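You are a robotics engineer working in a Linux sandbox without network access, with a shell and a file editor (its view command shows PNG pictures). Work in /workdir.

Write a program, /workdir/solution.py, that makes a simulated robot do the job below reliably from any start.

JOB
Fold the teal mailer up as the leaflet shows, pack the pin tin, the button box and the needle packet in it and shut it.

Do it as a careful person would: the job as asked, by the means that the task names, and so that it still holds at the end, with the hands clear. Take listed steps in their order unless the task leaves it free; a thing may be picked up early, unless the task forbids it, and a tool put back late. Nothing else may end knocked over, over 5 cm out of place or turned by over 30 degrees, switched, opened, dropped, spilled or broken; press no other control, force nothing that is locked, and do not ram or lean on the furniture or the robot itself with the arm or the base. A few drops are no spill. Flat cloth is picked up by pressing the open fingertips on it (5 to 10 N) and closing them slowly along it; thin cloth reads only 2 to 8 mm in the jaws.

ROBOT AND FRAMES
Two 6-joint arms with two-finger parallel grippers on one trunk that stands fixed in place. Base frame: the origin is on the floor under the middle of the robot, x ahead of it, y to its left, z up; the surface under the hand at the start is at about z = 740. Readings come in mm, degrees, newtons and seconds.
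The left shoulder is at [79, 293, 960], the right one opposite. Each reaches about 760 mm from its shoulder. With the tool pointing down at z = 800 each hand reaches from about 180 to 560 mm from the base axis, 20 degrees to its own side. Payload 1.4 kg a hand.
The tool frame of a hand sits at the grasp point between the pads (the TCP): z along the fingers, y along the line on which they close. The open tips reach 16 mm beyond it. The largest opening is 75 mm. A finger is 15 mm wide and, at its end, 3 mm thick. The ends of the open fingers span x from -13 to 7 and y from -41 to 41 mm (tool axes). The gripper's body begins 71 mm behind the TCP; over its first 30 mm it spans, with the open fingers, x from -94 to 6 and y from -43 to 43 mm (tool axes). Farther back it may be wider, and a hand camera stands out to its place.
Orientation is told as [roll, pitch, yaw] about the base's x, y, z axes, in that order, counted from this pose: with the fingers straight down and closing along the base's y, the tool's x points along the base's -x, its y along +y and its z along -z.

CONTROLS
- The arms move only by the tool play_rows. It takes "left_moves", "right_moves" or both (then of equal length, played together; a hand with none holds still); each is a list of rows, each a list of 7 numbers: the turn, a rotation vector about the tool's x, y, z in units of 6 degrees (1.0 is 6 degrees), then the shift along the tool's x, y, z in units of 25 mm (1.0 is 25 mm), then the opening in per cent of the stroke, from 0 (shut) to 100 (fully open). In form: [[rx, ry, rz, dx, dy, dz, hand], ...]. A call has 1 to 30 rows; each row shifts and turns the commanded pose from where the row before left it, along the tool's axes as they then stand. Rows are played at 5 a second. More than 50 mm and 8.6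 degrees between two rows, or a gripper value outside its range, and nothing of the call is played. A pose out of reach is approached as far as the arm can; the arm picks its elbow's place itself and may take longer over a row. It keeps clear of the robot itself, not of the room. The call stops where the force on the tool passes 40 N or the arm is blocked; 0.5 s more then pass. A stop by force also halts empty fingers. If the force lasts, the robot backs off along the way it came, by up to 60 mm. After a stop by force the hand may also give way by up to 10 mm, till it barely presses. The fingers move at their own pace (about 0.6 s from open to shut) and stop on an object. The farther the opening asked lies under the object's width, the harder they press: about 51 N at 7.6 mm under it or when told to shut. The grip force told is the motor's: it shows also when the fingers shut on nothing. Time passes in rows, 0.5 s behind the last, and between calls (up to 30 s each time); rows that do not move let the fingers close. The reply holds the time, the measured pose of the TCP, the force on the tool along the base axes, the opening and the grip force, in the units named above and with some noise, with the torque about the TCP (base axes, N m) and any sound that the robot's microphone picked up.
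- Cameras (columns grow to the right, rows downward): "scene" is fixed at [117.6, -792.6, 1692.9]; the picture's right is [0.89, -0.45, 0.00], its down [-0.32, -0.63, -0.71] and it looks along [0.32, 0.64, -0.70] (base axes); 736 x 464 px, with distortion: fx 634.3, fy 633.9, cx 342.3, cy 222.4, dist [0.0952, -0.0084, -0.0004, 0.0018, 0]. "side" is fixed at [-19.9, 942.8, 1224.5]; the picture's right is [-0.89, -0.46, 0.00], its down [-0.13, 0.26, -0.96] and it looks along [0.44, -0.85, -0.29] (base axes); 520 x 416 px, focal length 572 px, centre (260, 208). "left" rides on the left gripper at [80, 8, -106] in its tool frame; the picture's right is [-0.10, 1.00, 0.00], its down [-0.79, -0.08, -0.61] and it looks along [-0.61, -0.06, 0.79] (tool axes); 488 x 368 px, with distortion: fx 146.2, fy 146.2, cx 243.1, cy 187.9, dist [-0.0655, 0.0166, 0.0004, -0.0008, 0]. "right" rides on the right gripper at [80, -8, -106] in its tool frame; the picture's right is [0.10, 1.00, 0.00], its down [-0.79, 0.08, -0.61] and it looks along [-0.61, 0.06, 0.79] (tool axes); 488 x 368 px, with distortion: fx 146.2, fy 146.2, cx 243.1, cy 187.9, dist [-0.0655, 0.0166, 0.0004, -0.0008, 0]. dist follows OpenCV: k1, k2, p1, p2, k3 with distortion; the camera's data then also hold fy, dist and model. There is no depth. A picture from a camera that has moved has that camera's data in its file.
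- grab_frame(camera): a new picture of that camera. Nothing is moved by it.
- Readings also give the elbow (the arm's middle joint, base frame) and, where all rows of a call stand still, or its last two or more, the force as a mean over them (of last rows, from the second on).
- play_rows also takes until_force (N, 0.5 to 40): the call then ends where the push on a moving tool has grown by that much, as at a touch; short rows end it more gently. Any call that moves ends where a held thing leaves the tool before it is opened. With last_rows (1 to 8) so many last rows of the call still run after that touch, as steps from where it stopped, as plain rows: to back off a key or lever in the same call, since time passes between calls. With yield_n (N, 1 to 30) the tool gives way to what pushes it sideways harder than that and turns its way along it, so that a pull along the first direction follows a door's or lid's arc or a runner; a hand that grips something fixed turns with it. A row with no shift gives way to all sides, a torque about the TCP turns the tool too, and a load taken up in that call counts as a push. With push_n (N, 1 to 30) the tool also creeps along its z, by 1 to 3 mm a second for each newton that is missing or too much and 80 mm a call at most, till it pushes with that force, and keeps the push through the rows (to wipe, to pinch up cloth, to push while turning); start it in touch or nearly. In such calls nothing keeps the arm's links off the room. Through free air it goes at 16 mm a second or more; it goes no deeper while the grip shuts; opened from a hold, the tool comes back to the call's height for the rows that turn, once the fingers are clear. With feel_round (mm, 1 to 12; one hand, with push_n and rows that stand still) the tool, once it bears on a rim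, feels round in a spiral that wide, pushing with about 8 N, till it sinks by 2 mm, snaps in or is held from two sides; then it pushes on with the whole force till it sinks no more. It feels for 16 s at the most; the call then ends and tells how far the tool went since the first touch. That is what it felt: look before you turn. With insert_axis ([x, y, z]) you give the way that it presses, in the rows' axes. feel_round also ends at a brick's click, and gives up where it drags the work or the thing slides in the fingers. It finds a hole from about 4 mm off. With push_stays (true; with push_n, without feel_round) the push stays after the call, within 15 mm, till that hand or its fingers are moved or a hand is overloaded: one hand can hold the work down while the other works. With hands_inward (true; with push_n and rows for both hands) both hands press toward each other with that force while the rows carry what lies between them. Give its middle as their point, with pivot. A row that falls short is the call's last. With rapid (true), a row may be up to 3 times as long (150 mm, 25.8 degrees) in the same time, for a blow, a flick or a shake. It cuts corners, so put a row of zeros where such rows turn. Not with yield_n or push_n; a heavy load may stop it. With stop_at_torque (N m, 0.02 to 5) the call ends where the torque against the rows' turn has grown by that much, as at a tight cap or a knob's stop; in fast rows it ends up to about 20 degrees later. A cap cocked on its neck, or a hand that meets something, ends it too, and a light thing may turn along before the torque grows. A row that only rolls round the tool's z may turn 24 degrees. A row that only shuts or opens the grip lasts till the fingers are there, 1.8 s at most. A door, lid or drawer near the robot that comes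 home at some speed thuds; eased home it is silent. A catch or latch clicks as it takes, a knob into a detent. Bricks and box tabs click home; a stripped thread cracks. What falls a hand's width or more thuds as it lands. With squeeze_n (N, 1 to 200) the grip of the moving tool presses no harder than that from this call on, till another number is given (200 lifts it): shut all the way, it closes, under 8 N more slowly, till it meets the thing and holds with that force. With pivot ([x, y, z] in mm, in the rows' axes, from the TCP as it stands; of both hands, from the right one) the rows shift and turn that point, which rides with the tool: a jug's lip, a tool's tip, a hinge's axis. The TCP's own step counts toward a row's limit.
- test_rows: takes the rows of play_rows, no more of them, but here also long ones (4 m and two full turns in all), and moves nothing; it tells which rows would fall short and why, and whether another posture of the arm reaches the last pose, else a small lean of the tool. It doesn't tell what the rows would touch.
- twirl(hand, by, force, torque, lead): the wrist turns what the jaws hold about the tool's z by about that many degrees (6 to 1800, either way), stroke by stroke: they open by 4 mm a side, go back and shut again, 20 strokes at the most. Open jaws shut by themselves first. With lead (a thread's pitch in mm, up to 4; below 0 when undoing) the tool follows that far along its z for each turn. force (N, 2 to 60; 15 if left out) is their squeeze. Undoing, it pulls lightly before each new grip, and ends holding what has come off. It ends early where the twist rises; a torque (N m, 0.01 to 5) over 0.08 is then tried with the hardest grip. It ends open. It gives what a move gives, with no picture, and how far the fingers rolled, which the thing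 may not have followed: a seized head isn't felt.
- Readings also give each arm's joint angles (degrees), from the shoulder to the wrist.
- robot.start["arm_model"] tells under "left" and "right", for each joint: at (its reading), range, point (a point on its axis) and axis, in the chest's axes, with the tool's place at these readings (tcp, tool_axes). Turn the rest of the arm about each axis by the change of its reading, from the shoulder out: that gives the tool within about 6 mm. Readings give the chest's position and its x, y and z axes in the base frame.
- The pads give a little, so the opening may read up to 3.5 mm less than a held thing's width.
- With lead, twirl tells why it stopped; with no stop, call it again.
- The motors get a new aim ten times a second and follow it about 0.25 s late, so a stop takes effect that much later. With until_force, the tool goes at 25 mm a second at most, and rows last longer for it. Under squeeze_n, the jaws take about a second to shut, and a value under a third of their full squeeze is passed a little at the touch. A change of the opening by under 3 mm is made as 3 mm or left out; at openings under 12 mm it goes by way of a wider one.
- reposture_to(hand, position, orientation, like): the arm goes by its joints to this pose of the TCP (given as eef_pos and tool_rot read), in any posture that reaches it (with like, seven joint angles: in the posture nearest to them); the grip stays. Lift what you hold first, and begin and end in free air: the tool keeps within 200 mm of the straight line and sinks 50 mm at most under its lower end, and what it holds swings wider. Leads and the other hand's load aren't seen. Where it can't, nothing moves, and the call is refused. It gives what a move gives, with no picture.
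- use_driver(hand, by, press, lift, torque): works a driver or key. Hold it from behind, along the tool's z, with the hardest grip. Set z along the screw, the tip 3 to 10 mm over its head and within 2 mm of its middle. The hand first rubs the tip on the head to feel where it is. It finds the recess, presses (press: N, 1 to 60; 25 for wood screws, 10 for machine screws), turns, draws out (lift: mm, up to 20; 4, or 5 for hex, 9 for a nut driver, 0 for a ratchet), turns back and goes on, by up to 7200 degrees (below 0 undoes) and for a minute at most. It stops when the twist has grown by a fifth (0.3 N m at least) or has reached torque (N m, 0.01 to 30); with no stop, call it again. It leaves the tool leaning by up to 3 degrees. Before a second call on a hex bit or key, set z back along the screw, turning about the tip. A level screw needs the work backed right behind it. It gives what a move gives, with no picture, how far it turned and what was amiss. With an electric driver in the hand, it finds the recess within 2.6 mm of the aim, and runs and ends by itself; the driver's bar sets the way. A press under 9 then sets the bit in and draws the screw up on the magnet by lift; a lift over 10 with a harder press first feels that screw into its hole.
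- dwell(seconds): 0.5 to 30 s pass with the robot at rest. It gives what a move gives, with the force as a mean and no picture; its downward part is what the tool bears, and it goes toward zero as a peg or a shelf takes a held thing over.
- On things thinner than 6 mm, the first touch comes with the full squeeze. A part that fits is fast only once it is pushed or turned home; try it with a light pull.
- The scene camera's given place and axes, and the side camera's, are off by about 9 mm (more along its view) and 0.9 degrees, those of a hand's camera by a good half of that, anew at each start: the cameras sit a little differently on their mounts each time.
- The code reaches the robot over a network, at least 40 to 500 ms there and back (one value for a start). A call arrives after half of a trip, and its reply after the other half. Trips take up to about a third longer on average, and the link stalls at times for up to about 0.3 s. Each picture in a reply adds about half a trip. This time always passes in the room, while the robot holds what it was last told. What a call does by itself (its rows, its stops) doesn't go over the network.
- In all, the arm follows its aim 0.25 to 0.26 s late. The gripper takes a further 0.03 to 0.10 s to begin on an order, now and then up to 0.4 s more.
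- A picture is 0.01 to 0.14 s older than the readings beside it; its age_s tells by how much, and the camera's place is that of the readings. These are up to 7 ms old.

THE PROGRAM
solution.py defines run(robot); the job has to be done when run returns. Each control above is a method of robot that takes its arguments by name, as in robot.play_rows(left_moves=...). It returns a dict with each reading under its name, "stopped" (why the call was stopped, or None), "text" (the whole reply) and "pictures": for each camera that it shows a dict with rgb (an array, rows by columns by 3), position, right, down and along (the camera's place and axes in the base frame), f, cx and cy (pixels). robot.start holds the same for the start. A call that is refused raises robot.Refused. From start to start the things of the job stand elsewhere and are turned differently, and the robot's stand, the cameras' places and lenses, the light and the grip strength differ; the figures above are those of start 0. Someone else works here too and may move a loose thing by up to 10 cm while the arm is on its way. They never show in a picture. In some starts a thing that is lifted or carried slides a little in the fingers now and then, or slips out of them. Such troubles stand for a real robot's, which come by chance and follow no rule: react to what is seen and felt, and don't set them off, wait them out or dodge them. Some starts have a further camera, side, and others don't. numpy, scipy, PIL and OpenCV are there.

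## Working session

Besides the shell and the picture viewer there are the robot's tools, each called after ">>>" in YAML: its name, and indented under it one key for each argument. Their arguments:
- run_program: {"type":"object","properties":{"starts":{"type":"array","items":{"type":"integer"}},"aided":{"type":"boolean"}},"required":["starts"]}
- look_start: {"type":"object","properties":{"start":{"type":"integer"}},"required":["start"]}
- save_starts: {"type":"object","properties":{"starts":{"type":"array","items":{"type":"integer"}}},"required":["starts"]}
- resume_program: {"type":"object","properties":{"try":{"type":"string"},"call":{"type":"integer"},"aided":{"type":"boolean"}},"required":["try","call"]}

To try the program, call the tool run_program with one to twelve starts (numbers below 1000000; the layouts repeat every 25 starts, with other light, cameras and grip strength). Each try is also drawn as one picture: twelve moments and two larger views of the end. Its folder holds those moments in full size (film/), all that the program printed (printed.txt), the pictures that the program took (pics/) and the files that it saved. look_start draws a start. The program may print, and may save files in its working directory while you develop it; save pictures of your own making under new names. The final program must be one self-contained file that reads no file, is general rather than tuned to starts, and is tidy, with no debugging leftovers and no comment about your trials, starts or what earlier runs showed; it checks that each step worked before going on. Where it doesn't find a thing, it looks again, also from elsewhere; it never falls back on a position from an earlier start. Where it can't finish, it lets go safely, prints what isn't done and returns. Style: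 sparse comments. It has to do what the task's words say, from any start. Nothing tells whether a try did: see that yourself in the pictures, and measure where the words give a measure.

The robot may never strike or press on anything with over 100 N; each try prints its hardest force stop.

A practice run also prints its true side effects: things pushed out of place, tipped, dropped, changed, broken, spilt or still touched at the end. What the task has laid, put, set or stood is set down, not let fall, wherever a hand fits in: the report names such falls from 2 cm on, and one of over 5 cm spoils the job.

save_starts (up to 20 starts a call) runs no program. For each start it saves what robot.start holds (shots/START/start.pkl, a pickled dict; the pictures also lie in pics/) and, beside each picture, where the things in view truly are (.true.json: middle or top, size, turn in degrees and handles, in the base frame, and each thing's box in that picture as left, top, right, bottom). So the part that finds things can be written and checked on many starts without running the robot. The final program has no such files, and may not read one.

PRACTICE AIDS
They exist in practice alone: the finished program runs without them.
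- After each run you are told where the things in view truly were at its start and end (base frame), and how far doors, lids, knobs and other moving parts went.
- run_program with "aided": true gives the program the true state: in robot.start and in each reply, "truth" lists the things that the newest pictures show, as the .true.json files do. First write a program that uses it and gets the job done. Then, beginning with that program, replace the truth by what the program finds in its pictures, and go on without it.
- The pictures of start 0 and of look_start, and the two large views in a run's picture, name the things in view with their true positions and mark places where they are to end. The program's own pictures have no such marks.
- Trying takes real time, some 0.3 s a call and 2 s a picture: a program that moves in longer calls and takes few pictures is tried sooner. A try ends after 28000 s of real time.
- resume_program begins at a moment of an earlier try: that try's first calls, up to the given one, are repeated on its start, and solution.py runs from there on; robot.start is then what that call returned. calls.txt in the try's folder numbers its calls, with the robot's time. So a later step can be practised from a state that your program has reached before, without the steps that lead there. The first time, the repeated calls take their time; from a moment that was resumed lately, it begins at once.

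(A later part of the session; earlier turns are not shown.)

>>> run_program:
  starts: [45,49,62,63,52,56,57,54]
  aided: true

```text
start 45: the program ran to its end; ended at 1893 s after 837 calls; force stops 0; side effects: none; picture: runs/079_start45/film.png
truly, at the start (base frame, mm): teal mailer middle [470.0, -203.0, 741.0], turned -172.0 degrees; pin tin middle [488.0, 73.0, 748.0], turned -140.0 degrees; teal mailer inside top [470.0, -207.0, 743.0], turned -172.0 degrees; button box middle [402.0, -15.0, 748.0], turned 167.0 degrees; needle packet middle [607.0, -18.0, 748.0], turned 140.0 degrees; teal mailer right back ear middle [385.0, -288.0, 741.0], turned to 0.0 degrees (shut 90.0, open 0.0); teal mailer right outer wall middle [365.0, -217.0, 741.0], turned to -0.0 degrees (shut 90.0, open 0.0); teal mailer right wall top middle [334.0, -222.0, 741.0], turned to -0.0 degrees (shut 90.0, open 0.0); teal mailer right inner wall middle [304.0, -226.0, 741.0], turned to -0.0 degrees (shut 90.0, open 0.0); teal mailer right lid wing middle [404.0, -360.0, 741.0], turned to 0.0 degrees (shut 90.0, open 0.0); teal mailer back wall middle [480.0, -277.0, 741.0], turned to -0.0 degrees (shut 90.0, open 0.0); teal mailer right front ear middle [366.0, -144.0, 741.0], turned to -0.0 degrees (shut 90.0, open 0.0); teal mailer lid middle [489.0, -348.0, 741.0], turned to -0.0 degrees (shut 90.0, open 0.0); teal mailer front wall middle [460.0, -130.0, 741.0], turned to 0.0 degrees (shut 90.0, open 0.0); teal mailer tuck flap middle [499.0, -416.0, 741.0], turned to -0.0 degrees (shut 90.0, open 0.0); teal mailer left back ear middle [574.0, -262.0, 741.0], turned to 0.0 degrees (shut 90.0, open 0.0)
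truly, at the end (base frame, mm): teal mailer middle [381.0, -98.0, 741.0], turned 104.0 degrees; pin tin middle [405.0, -125.0, 751.0], turned -77.0 degrees; teal mailer inside top [377.0, -99.0, 743.0], turned 104.0 degrees; button box middle [393.0, -70.0, 751.0], turned 104.0 degrees; needle packet middle [356.0, -102.0, 751.0], turned 104.0 degrees; ribbon reel middle [354.0, -595.0, 778.0], turned 0.0 degrees; ribbon reel middle [408.0, -595.0, 778.0], turned 0.0 degrees; teal mailer right wall top middle [362.0, -25.0, 796.0], turned to 91.8 degrees (shut 90.0, open 0.0); teal mailer right outer wall middle [362.0, -22.0, 769.0], turned to 89.5 degrees (shut 90.0, open 0.0); teal mailer right front ear middle [389.0, -19.0, 768.0], turned to 89.4 degrees (shut 90.0, open 0.0); teal mailer right inner wall middle [363.0, -29.0, 770.0], turned to 87.5 degrees (shut 90.0, open 0.0); teal mailer right lid wing middle [364.0, -35.0, 775.0], turned to 94.0 degrees (shut 90.0, open 0.0); teal mailer right back ear middle [337.0, -32.0, 767.0], turned to 89.4 degrees (shut 90.0, open 0.0); ribbon reel middle [462.0, -595.0, 778.0], turned 0.0 degrees; reel holder middle [462.0, -595.0, 747.0], turned 0.0 degrees; ribbon reel middle [516.0, -595.0, 778.0], turned 0.0 degrees
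truly, parts that move: teal mailer right back ear turns from 90 (shut) to 0 (open) degrees: 0 at the start, -67.3 to 151.4 on the way, 89.4 at the end; teal mailer right outer wall turns from 90 (shut) to 0 (open) degrees: -0 at the start, -0.1 to 90.5 on the way, 89.5 at the end; teal mailer right wall top turns from 90 (shut) to 0 (open) degrees: -0 at the start, -0.4 to 98.8 on the way, 91.8 at the end; teal mailer right inner wall turns from 90 (shut) to 0 (open) degrees: -0 at the start, -0 to 110.5 on the way, 87.5 at the end; teal mailer right lid wing turns from 90 (shut) to 0 (open) degrees: 0 at the start, 0 to 158.2 on the way, 94 at the end; teal mailer back wall turns from 90 (shut) to 0 (open) degrees: -0 at the start, -0.1 to 157.5 on the way, 91.4 at the end; teal mailer right front ear turns from 90 (shut) to 0 (open) degrees: -0 at the start, -19 to 151 on the way, 89.4 at the end; teal mailer lid turns from 90 (shut) to 0 (open) degrees: -0 at the start, -90.2 to 91.5 on the way, 91 at the end

start 49: the program ran to its end; ended at 1417 s after 511 calls; force stops 0; side effects: none; picture: runs/079_start49/film.png
truly, at the start (base frame, mm): teal mailer middle [302.0, -162.0, 741.0], turned -77.0 degrees; pin tin middle [380.0, 11.0, 748.0], turned 112.0 degrees; teal mailer inside top [306.0, -162.0, 743.0], turned -77.0 degrees; button box middle [401.0, 101.0, 748.0], turned -17.0 degrees; needle packet middle [510.0, 155.0, 748.0], turned -135.0 degrees; teal mailer left inner wall middle [265.0, 0.0, 741.0], turned to -0.0 degrees (shut 90.0, open 0.0); teal mailer left wall top middle [272.0, -29.0, 741.0], turned to -0.0 degrees (shut 90.0, open 0.0); teal mailer front wall middle [230.0, -179.0, 741.0], turned to 0.0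 degrees (shut 90.0, open 0.0); teal mailer back wall middle [374.0, -146.0, 741.0], turned to -0.0 degrees (shut 90.0, open 0.0); teal mailer left back ear middle [352.0, -54.0, 741.0], turned to 0.0 degrees (shut 90.0, open 0.0); teal mailer left outer wall middle [278.0, -59.0, 741.0], turned to -0.0 degrees (shut 90.0, open 0.0); teal mailer left front ear middle [210.0, -86.0, 741.0], turned to -0.0 degrees (shut 90.0, open 0.0); teal mailer right outer wall middle [325.0, -266.0, 741.0], turned to -0.0 degrees (shut 90.0, open 0.0); teal mailer right front ear middle [252.0, -271.0, 741.0], turned to -0.0 degrees (shut 90.0, open 0.0); teal mailer right back ear middle [393.0, -239.0, 741.0], turned to 0.0 degrees (shut 90.0, open 0.0); teal mailer left lid wing middle [425.0, -46.0, 741.0], turned to 0.0 degrees (shut 90.0, open 0.0)
truly, at the end (base frame, mm): teal mailer middle [388.0, -46.0, 741.0], turned 106.0 degrees; pin tin middle [413.0, -68.0, 751.0], turned -74.0 degrees; teal mailer inside top [384.0, -47.0, 743.0], turned 106.0 degrees; button box middle [399.0, -15.0, 751.0], turned -74.0 degrees; needle packet middle [363.0, -52.0, 751.0], turned 108.0 degrees; ribbon reel middle [308.0, -495.0, 778.0], turned 0.0 degrees; ribbon reel middle [362.0, -495.0, 778.0], turned 0.0 degrees; ribbon reel middle [254.0, -495.0, 778.0], turned 0.0 degrees; ribbon reel middle [416.0, -495.0, 778.0], turned 0.0 degrees; reel holder middle [362.0, -495.0, 747.0], turned 0.0 degrees; ribbon reel middle [470.0, -495.0, 778.0], turned 0.0 degrees; teal mailer right wall top middle [367.0, 27.0, 796.0], turned to 92.2 degrees (shut 90.0, open 0.0); teal mailer right outer wall middle [366.0, 30.0, 769.0], turned to 89.5 degrees (shut 90.0, open 0.0); teal mailer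 right front ear middle [393.0, 34.0, 768.0], turned to 89.4 degrees (shut 90.0, open 0.0); teal mailer right inner wall middle [368.0, 23.0, 770.0], turned to 87.1 degrees (shut 90.0, open 0.0); teal mailer right lid wing middle [369.0, 17.0, 775.0], turned to 94.2 degrees (shut 90.0, open 0.0)
truly, parts that move: teal mailer left inner wall turns from 90 (shut) to 0 (open) degrees: -0 at the start, -0 to 111.4 on the way, 88.3 at the end; teal mailer left wall top turns from 90 (shut) to 0 (open) degrees: -0 at the start, -0 to 99.3 on the way, 90.9 at the end; teal mailer front wall turns from 90 (shut) to 0 (open) degrees: 0 at the start, 0 to 144.6 on the way, 89.1 at the end; teal mailer back wall turns from 90 (shut) to 0 (open) degrees: -0 at the start, -0 to 155.8 on the way, 91.3 at the end; teal mailer left back ear turns from 90 (shut) to 0 (open) degrees: 0 at the start, -62.2 to 151.7 on the way, 89.4 at the end; teal mailer left outer wall turns from 90 (shut) to 0 (open) degrees: -0 at the start, -0.1 to 90.5 on the way, 89.5 at the end; teal mailer left front ear turns from 90 (shut) to 0 (open) degrees: -0 at the start, -23.2 to 151.2 on the way, 89.4 at the end; teal mailer right outer wall turns from 90 (shut) to 0 (open) degrees: -0 at the start, -0 to 90.5 on the way, 89.5 at the end

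start 62: the program ran to its end; ended at 1591 s after 662 calls; force stops 0; side effects: none; picture: runs/079_start62/film.png
truly, at the start (base frame, mm): teal mailer middle [339.0, -94.0, 741.0], turned 18.0 degrees; pin tin middle [256.0, 205.0, 748.0], turned 168.0 degrees; teal mailer inside top [338.0, -90.0, 743.0], turned 18.0 degrees; button box middle [457.0, 92.0, 748.0], turned -173.0 degrees; needle packet middle [479.0, 186.0, 748.0], turned 85.0 degrees; teal mailer left outer wall middle [238.0, -126.0, 741.0], turned to -0.0 degrees (shut 90.0, open 0.0); teal mailer front wall middle [362.0, -164.0, 741.0], turned to 0.0 degrees (shut 90.0, open 0.0); teal mailer back wall middle [316.0, -23.0, 741.0], turned to -0.0 degrees (shut 90.0, open 0.0); teal mailer left front ear middle [271.0, -192.0, 741.0], turned to -0.0 degrees (shut 90.0, open 0.0); teal mailer left back ear middle [226.0, -54.0, 741.0], turned to 0.0 degrees (shut 90.0, open 0.0); teal mailer left wall top middle [209.0, -136.0, 741.0], turned to -0.0 degrees (shut 90.0, open 0.0); teal mailer left inner wall middle [180.0, -145.0, 741.0], turned to -0.0 degrees (shut 90.0, open 0.0); teal mailer right outer wall middle [440.0, -61.0, 741.0], turned to -0.0 degrees (shut 90.0, open 0.0); teal mailer right front ear middle [451.0, -133.0, 741.0], turned to -0.0 degrees (shut 90.0, open 0.0); teal mailer right back ear middle [407.0, 4.0, 741.0], turned to 0.0 degrees (shut 90.0, open 0.0); teal mailer lid middle [294.0, 46.0, 741.0], turned to -0.0 degrees (shut 90.0, open 0.0)
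truly, at the end (base frame, mm): teal mailer middle [378.0, 11.0, 741.0], turned 106.0 degrees; pin tin middle [405.0, -11.0, 751.0], turned 106.0 degrees; teal mailer inside top [374.0, 10.0, 743.0], turned 106.0 degrees; button box middle [393.0, 43.0, 751.0], turned 105.0 degrees; needle packet middle [355.0, 5.0, 751.0], turned 105.0 degrees; ribbon reel middle [308.0, -445.0, 778.0], turned 0.0 degrees; ribbon reel middle [362.0, -445.0, 778.0], turned 0.0 degrees; ribbon reel middle [254.0, -445.0, 778.0], turned 0.0 degrees; ribbon reel middle [416.0, -445.0, 778.0], turned 0.0 degrees; reel holder middle [362.0, -445.0, 747.0], turned 0.0 degrees; ribbon reel middle [470.0, -445.0, 778.0], turned 0.0 degrees; teal mailer right wall top middle [358.0, 83.0, 796.0], turned to 91.3 degrees (shut 90.0, open 0.0); teal mailer right outer wall middle [357.0, 86.0, 769.0], turned to 89.5 degrees (shut 90.0, open 0.0); teal mailer right front ear middle [384.0, 90.0, 768.0], turned to 89.4 degrees (shut 90.0, open 0.0); teal mailer right inner wall middle [359.0, 79.0, 770.0], turned to 88.0 degrees (shut 90.0, open 0.0); teal mailer right lid wing middle [359.0, 73.0, 775.0], turned to 94.2 degrees (shut 90.0, open 0.0)
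truly, parts that move: teal mailer left outer wall turns from 90 (shut) to 0 (open) degrees: -0 at the start, -0.1 to 90.5 on the way, 89.5 at the end; teal mailer front wall turns from 90 (shut) to 0 (open) degrees: 0 at the start, -0.1 to 145.1 on the way, 89.1 at the end; teal mailer back wall turns from 90 (shut) to 0 (open) degrees: -0 at the start, -0 to 157.2 on the way, 91.3 at the end; teal mailer left front ear turns from 90 (shut) to 0 (open) degrees: -0 at the start, -24.7 to 157.3 on the way, 89.4 at the end; teal mailer left back ear turns from 90 (shut) to 0 (open) degrees: 0 at the start, -66.5 to 152.5 on the way, 89.4 at the end; teal mailer left wall top turns from 90 (shut) to 0 (open) degrees: -0 at the start, -0.3 to 99.1 on the way, 91.9 at the end; teal mailer left inner wall turns from 90 (shut) to 0 (open) degrees: -0 at the start, -0 to 111.5 on the way, 87.4 at the end; teal mailer right outer wall turns from 90 (shut) to 0 (open) degrees: -0 at the start, -0.1 to 90.5 on the way, 89.5 at the end

start 63: the program ran to its end; ended at 1434 s after 575 calls; force stops 0; side effects: none; picture: runs/079_start63/film.png
truly, at the start (base frame, mm): teal mailer middle [372.0, -227.0, 741.0], turned -80.0 degrees; pin tin middle [310.0, 81.0, 748.0], turned 11.0 degrees; teal mailer inside top [376.0, -226.0, 743.0], turned -80.0 degrees; button box middle [549.0, 19.0, 748.0], turned 29.0 degrees; needle packet middle [404.0, 145.0, 748.0], turned -84.0 degrees; teal mailer front wall middle [300.0, -240.0, 741.0], turned to 0.0 degrees (shut 90.0, open 0.0); teal mailer right front ear middle [318.0, -333.0, 741.0], turned to -0.0 degrees (shut 90.0, open 0.0); teal mailer left front ear middle [284.0, -146.0, 741.0],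 turned to -0.0 degrees (shut 90.0, open 0.0); teal mailer right outer wall middle [391.0, -331.0, 741.0], turned to -0.0 degrees (shut 90.0, open 0.0); teal mailer left outer wall middle [353.0, -122.0, 741.0], turned to -0.0 degrees (shut 90.0, open 0.0); teal mailer back wall middle [445.0, -213.0, 741.0], turned to -0.0 degrees (shut 90.0, open 0.0); teal mailer right wall top middle [396.0, -361.0, 741.0], turned to -0.0 degrees (shut 90.0, open 0.0); teal mailer left wall top middle [348.0, -92.0, 741.0], turned to -0.0 degrees (shut 90.0, open 0.0); teal mailer left inner wall middle [342.0, -62.0, 741.0], turned to -0.0 degrees (shut 90.0, open 0.0); teal mailer right back ear middle [460.0, -307.0, 741.0], turned to 0.0 degrees (shut 90.0, open 0.0); teal mailer left back ear middle [427.0, -120.0, 741.0], turned to 0.0 degrees (shut 90.0, open 0.0)
truly, at the end (base frame, mm): teal mailer middle [404.0, 37.0, 741.0], turned 101.0 degrees; pin tin middle [428.0, 4.0, 751.0], turned -81.0 degrees; teal mailer inside top [400.0, 36.0, 743.0], turned 101.0 degrees; button box middle [422.0, 69.0, 751.0], turned -78.0 degrees; needle packet middle [377.0, 33.0, 751.0], turned -82.0 degrees; teal mailer right lid wing middle [390.0, 101.0, 817.0], turned to 93.9 degrees (shut 90.0, open 0.0); teal mailer right wall top middle [390.0, 111.0, 796.0], turned to 91.4 degrees (shut 90.0, open 0.0); ribbon reel middle [358.0, -495.0, 778.0], turned 0.0 degrees; ribbon reel middle [304.0, -495.0, 778.0], turned 0.0 degrees; teal mailer right outer wall middle [389.0, 114.0, 769.0], turned to 89.5 degrees (shut 90.0, open 0.0); teal mailer right back ear middle [364.0, 106.0, 767.0], turned to 89.4 degrees (shut 90.0, open 0.0); ribbon reel middle [412.0, -495.0, 778.0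], turned 0.0 degrees; teal mailer right inner wall middle [390.0, 107.0, 770.0], turned to 87.8 degrees (shut 90.0, open 0.0); teal mailer right front ear middle [415.0, 116.0, 767.0], turned to 89.4 degrees (shut 90.0, open 0.0); teal mailer lid middle [388.0, 34.0, 830.0], turned to 40.5 degrees (shut 90.0, open 0.0); reel holder middle [412.0, -495.0, 747.0], turned 0.0 degrees
truly, parts that move: teal mailer front wall turns from 90 (shut) to 0 (open) degrees: 0 at the start, -0.1 to 144 on the way, 90.6 at the end; teal mailer right front ear turns from 90 (shut) to 0 (open) degrees: -0 at the start, -21.6 to 160.2 on the way, 89.4 at the end; teal mailer left front ear turns from 90 (shut) to 0 (open) degrees: -0 at the start, -21.6 to 152.7 on the way, 89.4 at the end; teal mailer right outer wall turns from 90 (shut) to 0 (open) degrees: -0 at the start, -0 to 90.7 on the way, 89.5 at the end; teal mailer left outer wall turns from 90 (shut) to 0 (open) degrees: -0 at the start, -0.2 to 90.5 on the way, 89.5 at the end; teal mailer back wall turns from 90 (shut) to 0 (open) degrees: -0 at the start, -0.2 to 151 on the way, 90.8 at the end; teal mailer right wall top turns from 90 (shut) to 0 (open) degrees: -0 at the start, -0 to 96.3 on the way, 91.4 at the end; teal mailer left wall top turns from 90 (shut) to 0 (open) degrees: -0 at the start, -0 to 99.3 on the way, 92.7 at the end

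start 52: the program ran to its end; ended at 1525 s after 563 calls; force stops 0; side effects: none; picture: runs/079_start52/film.png
truly, at the start (base frame, mm): teal mailer middle [488.0, -218.0, 741.0], turned -116.0 degrees; pin tin middle [430.0, -30.0, 748.0], turned 82.0 degrees; teal mailer inside top [492.0, -220.0, 743.0], turned -116.0 degrees; button box middle [529.0, 101.0, 748.0], turned 117.0 degrees; needle packet middle [673.0, 81.0, 748.0], turned 176.0 degrees; teal mailer right front ear middle [381.0, -271.0, 741.0], turned to -0.0 degrees (shut 90.0, open 0.0); teal mailer front wall middle [422.0, -185.0, 741.0], turned to 0.0 degrees (shut 90.0, open 0.0); teal mailer right outer wall middle [441.0, -313.0, 741.0], turned to -0.0 degrees (shut 90.0, open 0.0); teal mailer right wall top middle [427.0, -341.0, 741.0], turned to -0.0 degrees (shut 90.0, open 0.0); teal mailer right inner wall middle [414.0, -368.0, 741.0], turned to -0.0 degrees (shut 90.0, open 0.0); teal mailer left front ear middle [465.0, -101.0, 741.0], turned to -0.0 degrees (shut 90.0, open 0.0); teal mailer right back ear middle [511.0, -335.0, 741.0], turned to 0.0 degrees (shut 90.0, open 0.0); teal mailer back wall middle [554.0, -251.0, 741.0], turned to -0.0 degrees (shut 90.0, open 0.0); teal mailer left outer wall middle [535.0, -123.0, 741.0], turned to -0.0 degrees (shut 90.0, open 0.0); ribbon reel middle [404.0, -495.0, 778.0], turned 0.0 degrees; ribbon reel middle [458.0, -495.0, 778.0], turned 0.0 degrees
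truly, at the end (base frame, mm): teal mailer middle [390.0, 13.0, 741.0], turned 109.0 degrees; pin tin middle [420.0, -15.0, 751.0], turned 105.0 degrees; teal mailer inside top [386.0, 12.0, 743.0], turned 109.0 degrees; button box middle [404.0, 44.0, 751.0], turned 107.0 degrees; needle packet middle [365.0, 8.0, 751.0], turned 107.0 degrees; teal mailer tuck flap middle [435.0, 29.0, 843.0], turned to 58.0 degrees (shut 90.0, open 0.0); teal mailer lid middle [381.0, 10.0, 824.0], turned to 50.9 degrees (shut 90.0, open 0.0); teal mailer front wall middle [434.0, 28.0, 769.0], turned to 90.8 degrees (shut 90.0, open 0.0); teal mailer right lid wing middle [371.0, 76.0, 809.0], turned to 93.1 degrees (shut 90.0, open 0.0); teal mailer left lid wing middle [414.0, -49.0, 809.0], turned to 90.6 degrees (shut 90.0, open 0.0); teal mailer right wall top middle [366.0, 84.0, 796.0], turned to 91.3 degrees (shut 90.0, open 0.0); teal mailer left wall top middle [415.0, -58.0, 796.0], turned to 91.1 degrees (shut 90.0, open 0.0); teal mailer right front ear middle [391.0, 93.0, 767.0], turned to 89.4 degrees (shut 90.0, open 0.0); teal mailer left front ear middle [439.0, -49.0, 767.0], turned to 89.4 degrees (shut 90.0, open 0.0); teal mailer right inner wall middle [367.0, 81.0, 770.0], turned to 87.9 degrees (shut 90.0, open 0.0); teal mailer left inner wall middle [413.0, -54.0, 770.0], turned to 88.2 degrees (shut 90.0, open 0.0)
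truly, parts that move: teal mailer right front ear turns from 90 (shut) to 0 (open) degrees: -0 at the start, -27.1 to 154 on the way, 89.4 at the end; teal mailer front wall turns from 90 (shut) to 0 (open) degrees: 0 at the start, -0.4 to 146 on the way, 90.8 at the end; teal mailer right outer wall turns from 90 (shut) to 0 (open) degrees: -0 at the start, -0 to 90.5 on the way, 89.5 at the end; teal mailer right wall top turns from 90 (shut) to 0 (open) degrees: -0 at the start, -0 to 96.9 on the way, 91.3 at the end; teal mailer right inner wall turns from 90 (shut) to 0 (open) degrees: -0 at the start, -0 to 109 on the way, 87.9 at the end; teal mailer left front ear turns from 90 (shut) to 0 (open) degrees: -0 at the start, -27.1 to 152.9 on the way, 89.4 at the end; teal mailer right back ear turns from 90 (shut) to 0 (open) degrees: 0 at the start, -45.1 to 147.7 on the way, 89.4 at the end; teal mailer back wall turns from 90 (shut) to 0 (open) degrees: -0 at the start, -0 to 151 on the way, 90.8 at the end

start 56: the program ran to its end; ended at 1329 s after 518 calls; force stops 0; side effects: none; picture: runs/079_start56/film.png
truly, at the start (base frame, mm): teal mailer middle [311.0, -58.0, 741.0], turned -109.0 degrees; pin tin middle [265.0, 148.0, 748.0], turned -134.0 degrees; teal mailer inside top [315.0, -59.0, 743.0], turned -109.0 degrees; button box middle [557.0, 130.0, 748.0], turned 106.0 degrees; needle packet middle [479.0, 113.0, 748.0], turned -138.0 degrees; teal mailer right outer wall middle [276.0, -158.0, 741.0], turned to -0.0 degrees (shut 90.0, open 0.0); teal mailer right back ear middle [348.0, -171.0, 741.0], turned to 0.0 degrees (shut 90.0, open 0.0); teal mailer right wall top middle [266.0, -187.0, 741.0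], turned to -0.0 degrees (shut 90.0, open 0.0); teal mailer back wall middle [381.0, -82.0, 741.0], turned to -0.0 degrees (shut 90.0, open 0.0); teal mailer right front ear middle [211.0, -123.0, 741.0], turned to -0.0 degrees (shut 90.0, open 0.0); teal mailer right inner wall middle [256.0, -215.0, 741.0], turned to -0.0 degrees (shut 90.0, open 0.0); teal mailer front wall middle [241.0, -33.0, 741.0], turned to 0.0 degrees (shut 90.0, open 0.0); teal mailer right lid wing middle [420.0, -188.0, 741.0], turned to 0.0 degrees (shut 90.0, open 0.0); teal mailer lid middle [449.0, -106.0, 741.0], turned to -0.0 degrees (shut 90.0, open 0.0); teal mailer left back ear middle [411.0, 8.0, 741.0], turned to 0.0 degrees (shut 90.0, open 0.0); teal mailer left outer wall middle [346.0, 43.0, 741.0], turned to -0.0 degrees (shut 90.0, open 0.0)
truly, at the end (base frame, mm): teal mailer middle [404.0, -20.0, 741.0], turned 102.0 degrees; pin tin middle [428.0, -45.0, 751.0], turned -78.0 degrees; teal mailer inside top [401.0, -20.0, 743.0], turned 102.0 degrees; button box middle [416.0, 19.0, 751.0], turned 101.0 degrees; needle packet middle [380.0, -25.0, 751.0], turned -78.0 degrees; ribbon reel middle [308.0, -495.0, 778.0], turned 0.0 degrees; ribbon reel middle [362.0, -495.0, 778.0], turned 0.0 degrees; ribbon reel middle [254.0, -495.0, 778.0], turned 0.0 degrees; ribbon reel middle [416.0, -495.0, 778.0], turned 0.0 degrees; reel holder middle [362.0, -495.0, 747.0], turned 0.0 degrees; teal mailer right wall top middle [388.0, 54.0, 796.0], turned to 92.5 degrees (shut 90.0, open 0.0); ribbon reel middle [470.0, -495.0, 778.0], turned 0.0 degrees; teal mailer right outer wall middle [387.0, 57.0, 769.0], turned to 89.5 degrees (shut 90.0, open 0.0); teal mailer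 right back ear middle [363.0, 48.0, 767.0], turned to 89.4 degrees (shut 90.0, open 0.0); teal mailer right inner wall middle [389.0, 50.0, 770.0], turned to 86.8 degrees (shut 90.0, open 0.0); teal mailer right lid wing middle [389.0, 45.0, 775.0], turned to 93.1 degrees (shut 90.0, open 0.0)
truly, parts that move: teal mailer right outer wall turns from 90 (shut) to 0 (open) degrees: -0 at the start, -0 to 90.5 on the way, 89.5 at the end; teal mailer right back ear turns from 90 (shut) to 0 (open) degrees: 0 at the start, -66.9 to 150.9 on the way, 89.4 at the end; teal mailer right wall top turns from 90 (shut) to 0 (open) degrees: -0 at the start, -0 to 96.7 on the way, 92.5 at the end; teal mailer back wall turns from 90 (shut) to 0 (open) degrees: -0 at the start, -0.1 to 157.3 on the way, 91.4 at the end; teal mailer right front ear turns from 90 (shut) to 0 (open) degrees: -0 at the start, -22 to 153 on the way, 89.4 at the end; teal mailer right inner wall turns from 90 (shut) to 0 (open) degrees: -0 at the start, -0 to 109.8 on the way, 86.8 at the end; teal mailer front wall turns from 90 (shut) to 0 (open) degrees: 0 at the start, 0 to 144.1 on the way, 89.1 at the end; teal mailer right lid wing turns from 90 (shut) to 0 (open) degrees: 0 at the start, 0 to 156.6 on the way, 93.1 at the end

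start 57: the program ran to its end; ended at 1128 s after 478 calls; force stops 0; side effects: none; picture: runs/079_start57/film.png
truly, at the start (base frame, mm): teal mailer middle [447.0, -123.0, 741.0], turned -91.0 degrees; pin tin middle [559.0, 164.0, 748.0], turned 76.0 degrees; teal mailer inside top [451.0, -123.0, 743.0], turned -91.0 degrees; button box middle [554.0, 65.0, 748.0], turned 162.0 degrees; needle packet middle [635.0, 152.0, 748.0], turned -76.0 degrees; teal mailer front wall middle [373.0, -122.0, 741.0], turned to 0.0 degrees (shut 90.0, open 0.0); teal mailer right front ear middle [372.0, -217.0, 741.0], turned to -0.0 degrees (shut 90.0, open 0.0); teal mailer left front ear middle [377.0, -27.0, 741.0], turned to -0.0 degrees (shut 90.0, open 0.0); teal mailer left inner wall middle [451.0, 43.0, 741.0], turned to -0.0 degrees (shut 90.0, open 0.0); teal mailer right outer wall middle [444.0, -229.0, 741.0], turned to -0.0 degrees (shut 90.0, open 0.0); teal mailer left outer wall middle [449.0, -17.0, 741.0], turned to -0.0 degrees (shut 90.0, open 0.0); teal mailer left wall top middle [450.0, 13.0, 741.0], turned to -0.0 degrees (shut 90.0, open 0.0); teal mailer right wall top middle [444.0, -260.0, 741.0], turned to -0.0 degrees (shut 90.0, open 0.0); teal mailer back wall middle [521.0, -125.0, 741.0], turned to -0.0 degrees (shut 90.0, open 0.0); teal mailer right inner wall middle [443.0, -290.0, 741.0], turned to -0.0 degrees (shut 90.0, open 0.0); teal mailer right back ear middle [517.0, -220.0, 741.0], turned to 0.0 degrees (shut 90.0, open 0.0)
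truly, at the end (base frame, mm): teal mailer middle [412.0, -32.0, 741.0], turned 103.0 degrees; pin tin middle [438.0, -58.0, 751.0], turned 104.0 degrees; teal mailer inside top [408.0, -33.0, 743.0], turned 103.0 degrees; button box middle [426.0, -4.0, 751.0], turned 103.0 degrees; needle packet middle [388.0, -37.0, 751.0], turned -77.0 degrees; ribbon reel middle [404.0, -495.0, 778.0], turned 0.0 degrees; ribbon reel middle [458.0, -495.0, 778.0], turned 0.0 degrees; teal mailer right wall top middle [395.0, 41.0, 796.0], turned to 92.0 degrees (shut 90.0, open 0.0); teal mailer right outer wall middle [395.0, 44.0, 769.0], turned to 89.5 degrees (shut 90.0, open 0.0); teal mailer right back ear middle [370.0, 35.0, 767.0], turned to 89.4 degrees (shut 90.0, open 0.0); teal mailer right inner wall middle [396.0, 37.0, 770.0], turned to 87.2 degrees (shut 90.0, open 0.0); teal mailer right front ear middle [422.0, 47.0, 768.0], turned to 89.4 degrees (shut 90.0, open 0.0); teal mailer right lid wing middle [396.0, 32.0, 775.0], turned to 93.3 degrees (shut 90.0, open 0.0); ribbon reel middle [512.0, -495.0, 778.0], turned 0.0 degrees; reel holder middle [512.0, -495.0, 747.0], turned 0.0 degrees; ribbon reel middle [566.0, -495.0, 778.0], turned 0.0 degrees
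truly, parts that move: teal mailer front wall turns from 90 (shut) to 0 (open) degrees: 0 at the start, 0 to 146.2 on the way, 89.1 at the end; teal mailer right front ear turns from 90 (shut) to 0 (open) degrees: -0 at the start, -27.6 to 154 on the way, 89.4 at the end; teal mailer left front ear turns from 90 (shut) to 0 (open) degrees: -0 at the start, -27.6 to 156 on the way, 89.4 at the end; teal mailer left inner wall turns from 90 (shut) to 0 (open) degrees: -0 at the start, -0 to 108.8 on the way, 87.5 at the end; teal mailer right outer wall turns from 90 (shut) to 0 (open) degrees: -0 at the start, -0 to 90.5 on the way, 89.5 at the end; teal mailer left outer wall turns from 90 (shut) to 0 (open) degrees: -0 at the start, -0.1 to 90.5 on the way, 89.5 at the end; teal mailer left wall top turns from 90 (shut) to 0 (open) degrees: -0 at the start, -0 to 98.9 on the way, 91.7 at the end; teal mailer right wall top turns from 90 (shut) to 0 (open) degrees: -0 at the start, -0 to 98.3 on the way, 92 at the end

start 54: the program ran to its end; ended at 1281 s after 507 calls; force stops 0; side effects: none; picture: runs/079_start54/film.png
truly, at the start (base frame, mm): teal mailer middle [412.0, -29.0, 741.0], turned -91.0 degrees; pin tin middle [649.0, 137.0, 748.0], turned -26.0 degrees; teal mailer inside top [416.0, -29.0, 743.0], turned -91.0 degrees; button box middle [692.0, 218.0, 748.0], turned 62.0 degrees; needle packet middle [518.0, 223.0, 748.0], turned -57.0 degrees; teal mailer right front ear middle [337.0, -122.0, 741.0], turned to -0.0 degrees (shut 90.0, open 0.0); teal mailer front wall middle [338.0, -27.0, 741.0], turned to 0.0 degrees (shut 90.0, open 0.0); teal mailer right outer wall middle [409.0, -135.0, 741.0], turned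 to -0.0 degrees (shut 90.0, open 0.0); teal mailer right wall top middle [408.0, -166.0, 741.0], turned to -0.0 degrees (shut 90.0, open 0.0); teal mailer right inner wall middle [407.0, -196.0, 741.0], turned to -0.0 degrees (shut 90.0, open 0.0); teal mailer left front ear middle [342.0, 68.0, 741.0], turned to -0.0 degrees (shut 90.0, open 0.0); teal mailer right back ear middle [482.0, -126.0, 741.0], turned to 0.0 degrees (shut 90.0, open 0.0); teal mailer back wall middle [486.0, -31.0, 741.0], turned to -0.0 degrees (shut 90.0, open 0.0); teal mailer left outer wall middle [415.0, 77.0, 741.0], turned to -0.0 degrees (shut 90.0, open 0.0); teal mailer left wall top middle [415.0, 108.0, 741.0], turned to -0.0 degrees (shut 90.0, open 0.0); teal mailer left back ear middle [487.0, 64.0, 741.0], turned to 0.0 degrees (shut 90.0, open 0.0)
truly, at the end (base frame, mm): teal mailer middle [413.0, 8.0, 741.0], turned 103.0 degrees; pin tin middle [437.0, -17.0, 751.0], turned -80.0 degrees; teal mailer inside top [409.0, 7.0, 743.0], turned 103.0 degrees; button box middle [426.0, 38.0, 751.0], turned -76.0 degrees; needle packet middle [388.0, 6.0, 751.0], turned -77.0 degrees; ribbon reel middle [404.0, -445.0, 778.0], turned 0.0 degrees; ribbon reel middle [458.0, -445.0, 778.0], turned 0.0 degrees; teal mailer right wall top middle [396.0, 82.0, 796.0], turned to 92.4 degrees (shut 90.0, open 0.0); teal mailer right outer wall middle [395.0, 85.0, 769.0], turned to 89.5 degrees (shut 90.0, open 0.0); ribbon reel middle [512.0, -445.0, 778.0], turned 0.0 degrees; teal mailer right back ear middle [371.0, 76.0, 767.0], turned to 89.4 degrees (shut 90.0, open 0.0); teal mailer right inner wall middle [397.0, 78.0, 770.0], turned to 86.9 degrees (shut 90.0, open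 0.0); teal mailer right front ear middle [422.0, 88.0, 768.0], turned to 89.4 degrees (shut 90.0, open 0.0); teal mailer right lid wing middle [397.0, 72.0, 775.0], turned to 93.6 degrees (shut 90.0, open 0.0); reel holder middle [512.0, -445.0, 747.0], turned 0.0 degrees; ribbon reel middle [566.0, -445.0, 778.0], turned 0.0 degrees
truly, parts that move: teal mailer right front ear turns from 90 (shut) to 0 (open) degrees: -0 at the start, -27.9 to 155 on the way, 89.4 at the end; teal mailer front wall turns from 90 (shut) to 0 (open) degrees: 0 at the start, 0 to 146.9 on the way, 89.1 at the end; teal mailer right outer wall turns from 90 (shut) to 0 (open) degrees: -0 at the start, -0 to 90.5 on the way, 89.5 at the end; teal mailer right wall top turns from 90 (shut) to 0 (open) degrees: -0 at the start, -0.1 to 99.1 on the way, 92.4 at the end; teal mailer right inner wall turns from 90 (shut) to 0 (open) degrees: -0 at the start, -0 to 111.3 on the way, 86.9 at the end; teal mailer left front ear turns from 90 (shut) to 0 (open) degrees: -0 at the start, -27.9 to 158.4 on the way, 89.4 at the end; teal mailer right back ear turns from 90 (shut) to 0 (open) degrees: 0 at the start, -62.5 to 151.9 on the way, 89.4 at the end; teal mailer back wall turns from 90 (shut) to 0 (open) degrees: -0 at the start, -0.1 to 156 on the way, 91.3 at the end
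```

```bash
cd /workdir; for s in 45 49 62 56 57 54; do echo "== $s"; grep -E "!!|STOP|Trace|Error|FAULT|inside but" runs/079_start$s/log.txt | cut -c1-220; done; for s in 63 52; do echo "== $s";  grep -E "!!|STOP|Trace|Error|FAULT" runs/079_start$s/log.txt | head -3 | cut -c1-200; sed -n '/^\[20\]/,$p' runs/079_start$s/log.txt | cut -c1-200; done
```

```text
== 45
!! Could not lay the blank out: the blank does not slide.
!! Could not lay the blank out: the blank does not slide.
   STOP 489 ['left hand out of reach, approached as far as the arm can: row 1 (row 1: joint 4 at its end (1 is at the shoulder); short by 4.0 mm and 5.0 degrees)'] qL 38,80,16,83,89,28 qR -6,18,104,42,50,12
!! Could not fold the front wall: a pose is out of reach.
   STOP 491 ['left hand out of reach, approached as far as the arm can: row 3 (row 3: joint 4 at its end (1 is at the shoulder); short by 9.0 mm and 0.0 degrees)'] qL 37,76,20,84,89,27 qR -6,18,104,42,50,11
  inside but True 26,-20 / 24,-21,10 y0 t0
!! The mailer is folded, packed and shut.
== 49
  inside but True 28,-19 / 26,-19,10 y0 t0
!! The mailer is folded, packed and shut.
== 62
  FAULT springl
!! Could not roll and lock the left side wall: the side wall springs open.
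  FAULT offset
  inside but True 35,-19 / 38,-19,10 y1 t0
  inside but True 27,-20 / 27,-20,10 y0 t0
!! The mailer is folded, packed and shut.
== 56
  FAULT wider
!! Could not pack the button box: the fingers do not hold the button box.
  FAULT offset
  inside but True 32,-19 / 35,-20,10 y0 t0
!! The mailer is folded, packed and shut.
== 57
  inside but True 22,-20 / 25,-20,10 y-1 t0
!! The mailer is folded, packed and shut.
== 54
  inside but True 29,-23 / 27,-20,10 y1 t0
!! The mailer is folded, packed and shut.
== 63
  FAULT widel
!! Could not pack the button box: the button box has been moved.
  FAULT shut
[20] shut the lid t=1272 call=511 F12
  FAULT shut
  look l #65 401,-32,99 err 1.1,-1.6,0.1 mv 12 lid 27/24 tuck 86/84
!! Could not shut the lid: test.
  look l #66 400,-29,99 err 0.4,0.9,-0.5 mv 3
   STOP 538 ['left hand out of reach, approached as far as the arm can: row 11 (row 11: joint 4 at its end (1 is at the shoulder); short by 3.0 mm and 2.0 degrees)'] qL 29,76,26,87,45,-47 qR -12,22,94
!! Could not shut the lid: a pose is out of reach.
   STOP 540 ['left hand out of reach, approached as far as the arm can: row 2 (row 2: joint 4 at its end (1 is at the shoulder); short by 11.0 mm and 0.0 degrees)'] qL 28,76,25,88,45,-49 qR -12,22,94,
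  look l #67 412,9,100 err 1.6,-0.1,0.2 mv 40 lid 30/28 tuck 84/84
  look l #68 418,13,94 err 2.4,1.7,-0.3 mv 8 lid 41/40 tuck 78/78
!! Could not shut the lid: the lid does not stay shut.
  look l #69 418,12,94 err 1.9,1.1,-0.4 mv 1
   STOP 570 ['left hand out of reach, approached as far as the arm can: row 7 (row 7: joint 4 at its end (1 is at the shoulder); short by 4.0 mm and 2.0 degrees)'] qL 25,71,33,87,50,-58 qR -12,22,94,7
!! Could not shut the lid: a pose is out of reach.
   STOP 572 ['left hand out of reach, approached as far as the arm can: row 1 (row 1: joint 4 at its end (1 is at the shoulder); short by 9.0 mm and 0.0 degrees)'] qL 24,71,33,88,48,-58 qR -12,22,94,7
cut at 1434.1 575
== 52
!! Could not put the pin tin aside: the pin tin has been moved.
  FAULT springr
!! Could not roll and lock the right side wall: the side wall springs open.
[20] shut the lid t=1338 call=497 F13
  FAULT shut
  look l #65 401,-35,100 err 0.5,-3.0,0.4 mv 13 lid 27/24 tuck 82/82
!! Could not shut the lid: test.
  look l #66 401,-33,100 err 0.7,-1.3,-0.0 mv 2
   STOP 523 ['left hand out of reach, approached as far as the arm can: row 12 (row 12: joint 4 at its end (1 is at the shoulder); short by 3.0 mm and 2.0 degrees)'] qL 29,78,20,90,44,-46 qR -12,20,96
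!! Could not shut the lid: a pose is out of reach.
   STOP 525 ['left hand out of reach, approached as far as the arm can: row 2 (row 2: joint 4 at its end (1 is at the shoulder); short by 11.0 mm and 0.0 degrees)'] qL 27,77,21,89,44,-48 qR -12,20,96,
  look l #67 409,19,105 err 0.2,-0.9,0.4 mv 53 lid 26/25 tuck 80/82
  look l #68 404,20,107 err 2.2,3.0,-0.4 mv 5 lid 50/49 tuck 68/62
!! Could not shut the lid: the lid does not stay shut.
  look l #69 402,17,106 err 0.0,0.3,-0.7 mv 3
  look l #70 393,16,109 err 3.3,2.9,-0.1 mv 9 lid 52/51 tuck 63/58
!! Could not shut the lid: the lid does not stay shut.
cut at 1524.6 563
```

```bash
cd /workdir && sed -n '/^\[0\]/,/^\[8\]/p' runs/079_start45/log.txt | cut -c1-170; awk '$1>=511 && $1<=545' runs/079_start63/trace.txt | cut -c1-150
```

```text
[0] find the mailer t=0 call=0 F1
  survey | 470,-203,188 err 0.0,-0.4,-0.3 | table | 250,886,130,-572 | 489,72,40 err 1.1,-0.6,-0 z748 tilt0 | 402,-18,-13 err -0.5,-3.0,0 z748 tilt0 | 608,-19,-41 err 1.4
[1] put the pin tin aside t=79 call=31 F4
  pick pin 488,75,39 err -0.1,-0.1,0 z748 tilt0 w 33.2
[2] put the button box aside t=110 call=42 F4
  pick but 406,-16,-13 err 3.8,-0.9,0 z748 tilt0 w 32.5
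[3] put the needle packet aside t=128 call=53 F7
  pick nee 612,-19,-41 err 2.7,-3.3,0 z748 tilt0 w 24.6
[4] lay the blank out t=148 call=64 F4
  blank 470,-203,188 err -0.0,-0.4,-0.3
  blank 434,-116,178 err -0.9,-2.4,-0.0
  blank 461,-72,175 err 1.4,1.4,0.1
  blank 460,-71,172 err 1.8,0.7,-0.0
  blank 459,-69,171 err 0.7,1.6,0.5
  blank 461,-72,171 err 2.0,-0.2,-0.2
  blank 460,-66,171 err 1.3,2.6,0.5
  blank 460,-70,172 err 2.2,0.4,0.2
  blank 460,-68,172 err 1.8,1.7,-0.3
  blank 458,-73,171 err 2.3,-1.1,-0.2
  blank 457,-70,171 err 1.5,-0.2,0.1
!! Could not lay the blank out: the blank does not slide.
  blank 457,-71,171 err 1.4,-1.2,0.1
  blank 455,-73,171 err -1.0,-2.6,-0.4
  blank 459,-62,175 err 1.4,1.5,0.7
  blank 456,-70,173 err -0.4,-3.2,0.2
  blank 458,-66,173 err 0.8,0.3,-0.3
  blank 460,-67,172 err 1.7,0.9,-0.1
  blank 459,-72,171 err 1.2,-0.7,0.2
  blank 459,-72,171 err 0.6,-3.3,0.1
  blank 458,-67,171 err 0.7,0.9,0.0
  blank 461,-73,170 err 0.7,1.9,0.7
  blank 460,-73,170 err 0.4,2.2,0.8
!! Could not lay the blank out: the blank does not slide.
  blank 461,-75,169 err 1.1,0.4,0.5
  blank 460,-76,169 err 1.2,-3.2,-0.5
  blank 457,-61,174 err 1.1,-0.0,-0.4
[5] fold the back wall t=916 call=443 F19
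  look l #42 458,-59,174 err 1.8,2.4,-0.4 mv 3
  look r #43 456,-64,174 err 0.1,-1.7,-0.4 mv 5
  look r #44 454,-64,173 err -1.6,-1.7,-0.5 mv 2 back 8/8 lid 10/9
  push lag -0.8
  look l #45 456,-68,174 err 1.0,-1.0,-0.3 mv 5 back 89/88 lid -38/-38 bear- -28/-37
[6] fold the front wall t=1016 call=480 F22
   STOP 489 ['left hand out of reach, approached as far as the arm can: row 1 (row 1: joint 4 at its end (1 is at the shoulder); short by 4.0 mm and 5.0 degrees)'] qL 38,
!! Could not fold the front wall: a pose is out of reach.
   STOP 491 ['left hand out of reach, approached as far as the arm can: row 3 (row 3: joint 4 at its end (1 is at the shoulder); short by 9.0 mm and 0.0 degrees)'] qL 37,
  look l #46 455,-93,176 err 1.8,-0.5,-0.3 mv 25 front 44/46 bear- -29/-37
  push lag 0.7
  look l #47 454,-95,176 err 1.1,-1.3,-0.2 mv 2 front 100/85 bear- -34/-37
[7] fold the right front ear t=1105 call=514 F28
  carry l 442,-175,84
  look r #48 447,-178,84 err 2.8,-1.9,0.0 mv 5 front 90/90
  push lag -0.1
  look r #49 446,-176,84 err 1.6,0.4,-0.0 mv 3 front 88/90 fear- 94/93
[8] fold the right back ear t=1164 call=535 F12
512 travel:821 l 31,100,176 d-1,1,-0 F1,-0,-0 w71.9 r -22,-46,32 d9,-3,10 F-1,1,10 w2.6
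513 shut:1844 l 33,99,144 d1,0,-3 F2,-1,0 w71.9
514 shut:1845 l 9,71,117 d-1,-1,-2 F-0,1,-0 w71.9
515 shut:1847 l 9,26,144 d-1,2,-0 F1,2,0 w71.9 lid=-9
516 shut:1849 l 8,27,127 d-2,-7,3 F3,-0,2 w33.3 lid=9 tuck=116 wtop-=93
517 let_go:1334 r -20,-47,35 d2,-1,0 F-1,-2,-2 w2.6
518 let_go:1335 r -20,-48,36 d1,-2,1 F-1,-2,-1 w29.4 box2,1,-1,0
519 let_go:1336 r -91,-47,118 d0,-1,3 F1,1,-1 w29.4
520 travel:821 r -305,147,165 d-1,1,1 F-2,-2,1 w29.4
521 shut:1852 l 10,-25,73 d-0,-1,2 F-0,3,3 w27.7 r -303,146,163 d1,0,-1 F0,1,0 w29.4 lid=68 tuck=122
522 shut:1853 l 34,-12,160 d-1,0,-0 F-1,-1,-0 w71.6 lid=24 tuck=84 box6,-10,-6,0
523 shut:1853
524 travel:821 l 33,-36,155 d1,-2,-1 F1,0,-1 w71.6
526 withdraw:1869 l 31,-23,154 d-0,-0,-1 F1,1,1 w74.6 r -322,124,163 d1,-0,-1 F-0,2,0 w29.4
527 withdraw:1872 l 49,-16,190 d-0,-2,0 F0,-0,-2 w74.6
528 travel:821 l 272,31,165 d3,2,1 F1,2,-0 w74.6
529 withdraw:1869 l 269,28,162 d-0,-1,-1 F1,1,-0 w74.6 r -322,123,162 d-0,-0,-0 F-1,-1,1 w43.6
530 travel:821 r -323,123,164 d-0,-1,0 F-1,-2,0 w43.6
531 travel:821 l 45,60,165 d2,1,-3 F0,1,1 w74.6 r -323,124,163 d0,1,-0 F-1,-2,1 w43.6
533 travel:821 l 31,4,195 d-1,-1,1 F-1,-1,-1 w74.6 r -326,121,163 d0,1,-0 F-0,-1,-0 w43.6
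534 shut:1844 l 34,5,162 d1,-0,-2 F2,2,-0 w74.6
535 shut:1845 l 9,-7,126 d-1,-0,-0 F1,2,-0 w74.6
536 shut:1847 l 10,-17,124 d0,-3,0 F2,3,-0 w74.6
537 shut:1849 l 9,2,113 d-1,-4,1 F1,1,1 w30.0 lid=37 tuck=101 box-1,10,1,0
538 shut:1852 l 12,-21,74 d2,3,2 F-2,-1,2 w25.7 lid=72 tuck=104 box-1,12,1,0
539 withdraw:1869 l 12,-22,74 d0,-1,0 F1,2,1 w39.9 lid=67
540 withdraw:1872 l 18,-24,77 d-14,16,-24 F-3,-2,-1 w39.9 box1,9,1,0
541 travel:821 l 266,27,162 d-0,-4,-1 F1,-0,0 w39.9 box36,-15,1,0
542 withdraw:1869 l 267,30,165 d0,-1,1 F1,2,0 w39.9 r -325,122,164 d1,0,0 F0,-2,-1 w57.4
543 travel:821 r -327,119,164 d-1,-2,0 F0,1,-0 w57.4
544 travel:821 l -40,22,201 d-1,1,1 F0,-0,0 w39.9 r -326,122,163 d1,2,-0 F-0,-2,-0 w57.4 lid=28 tuck=84
```

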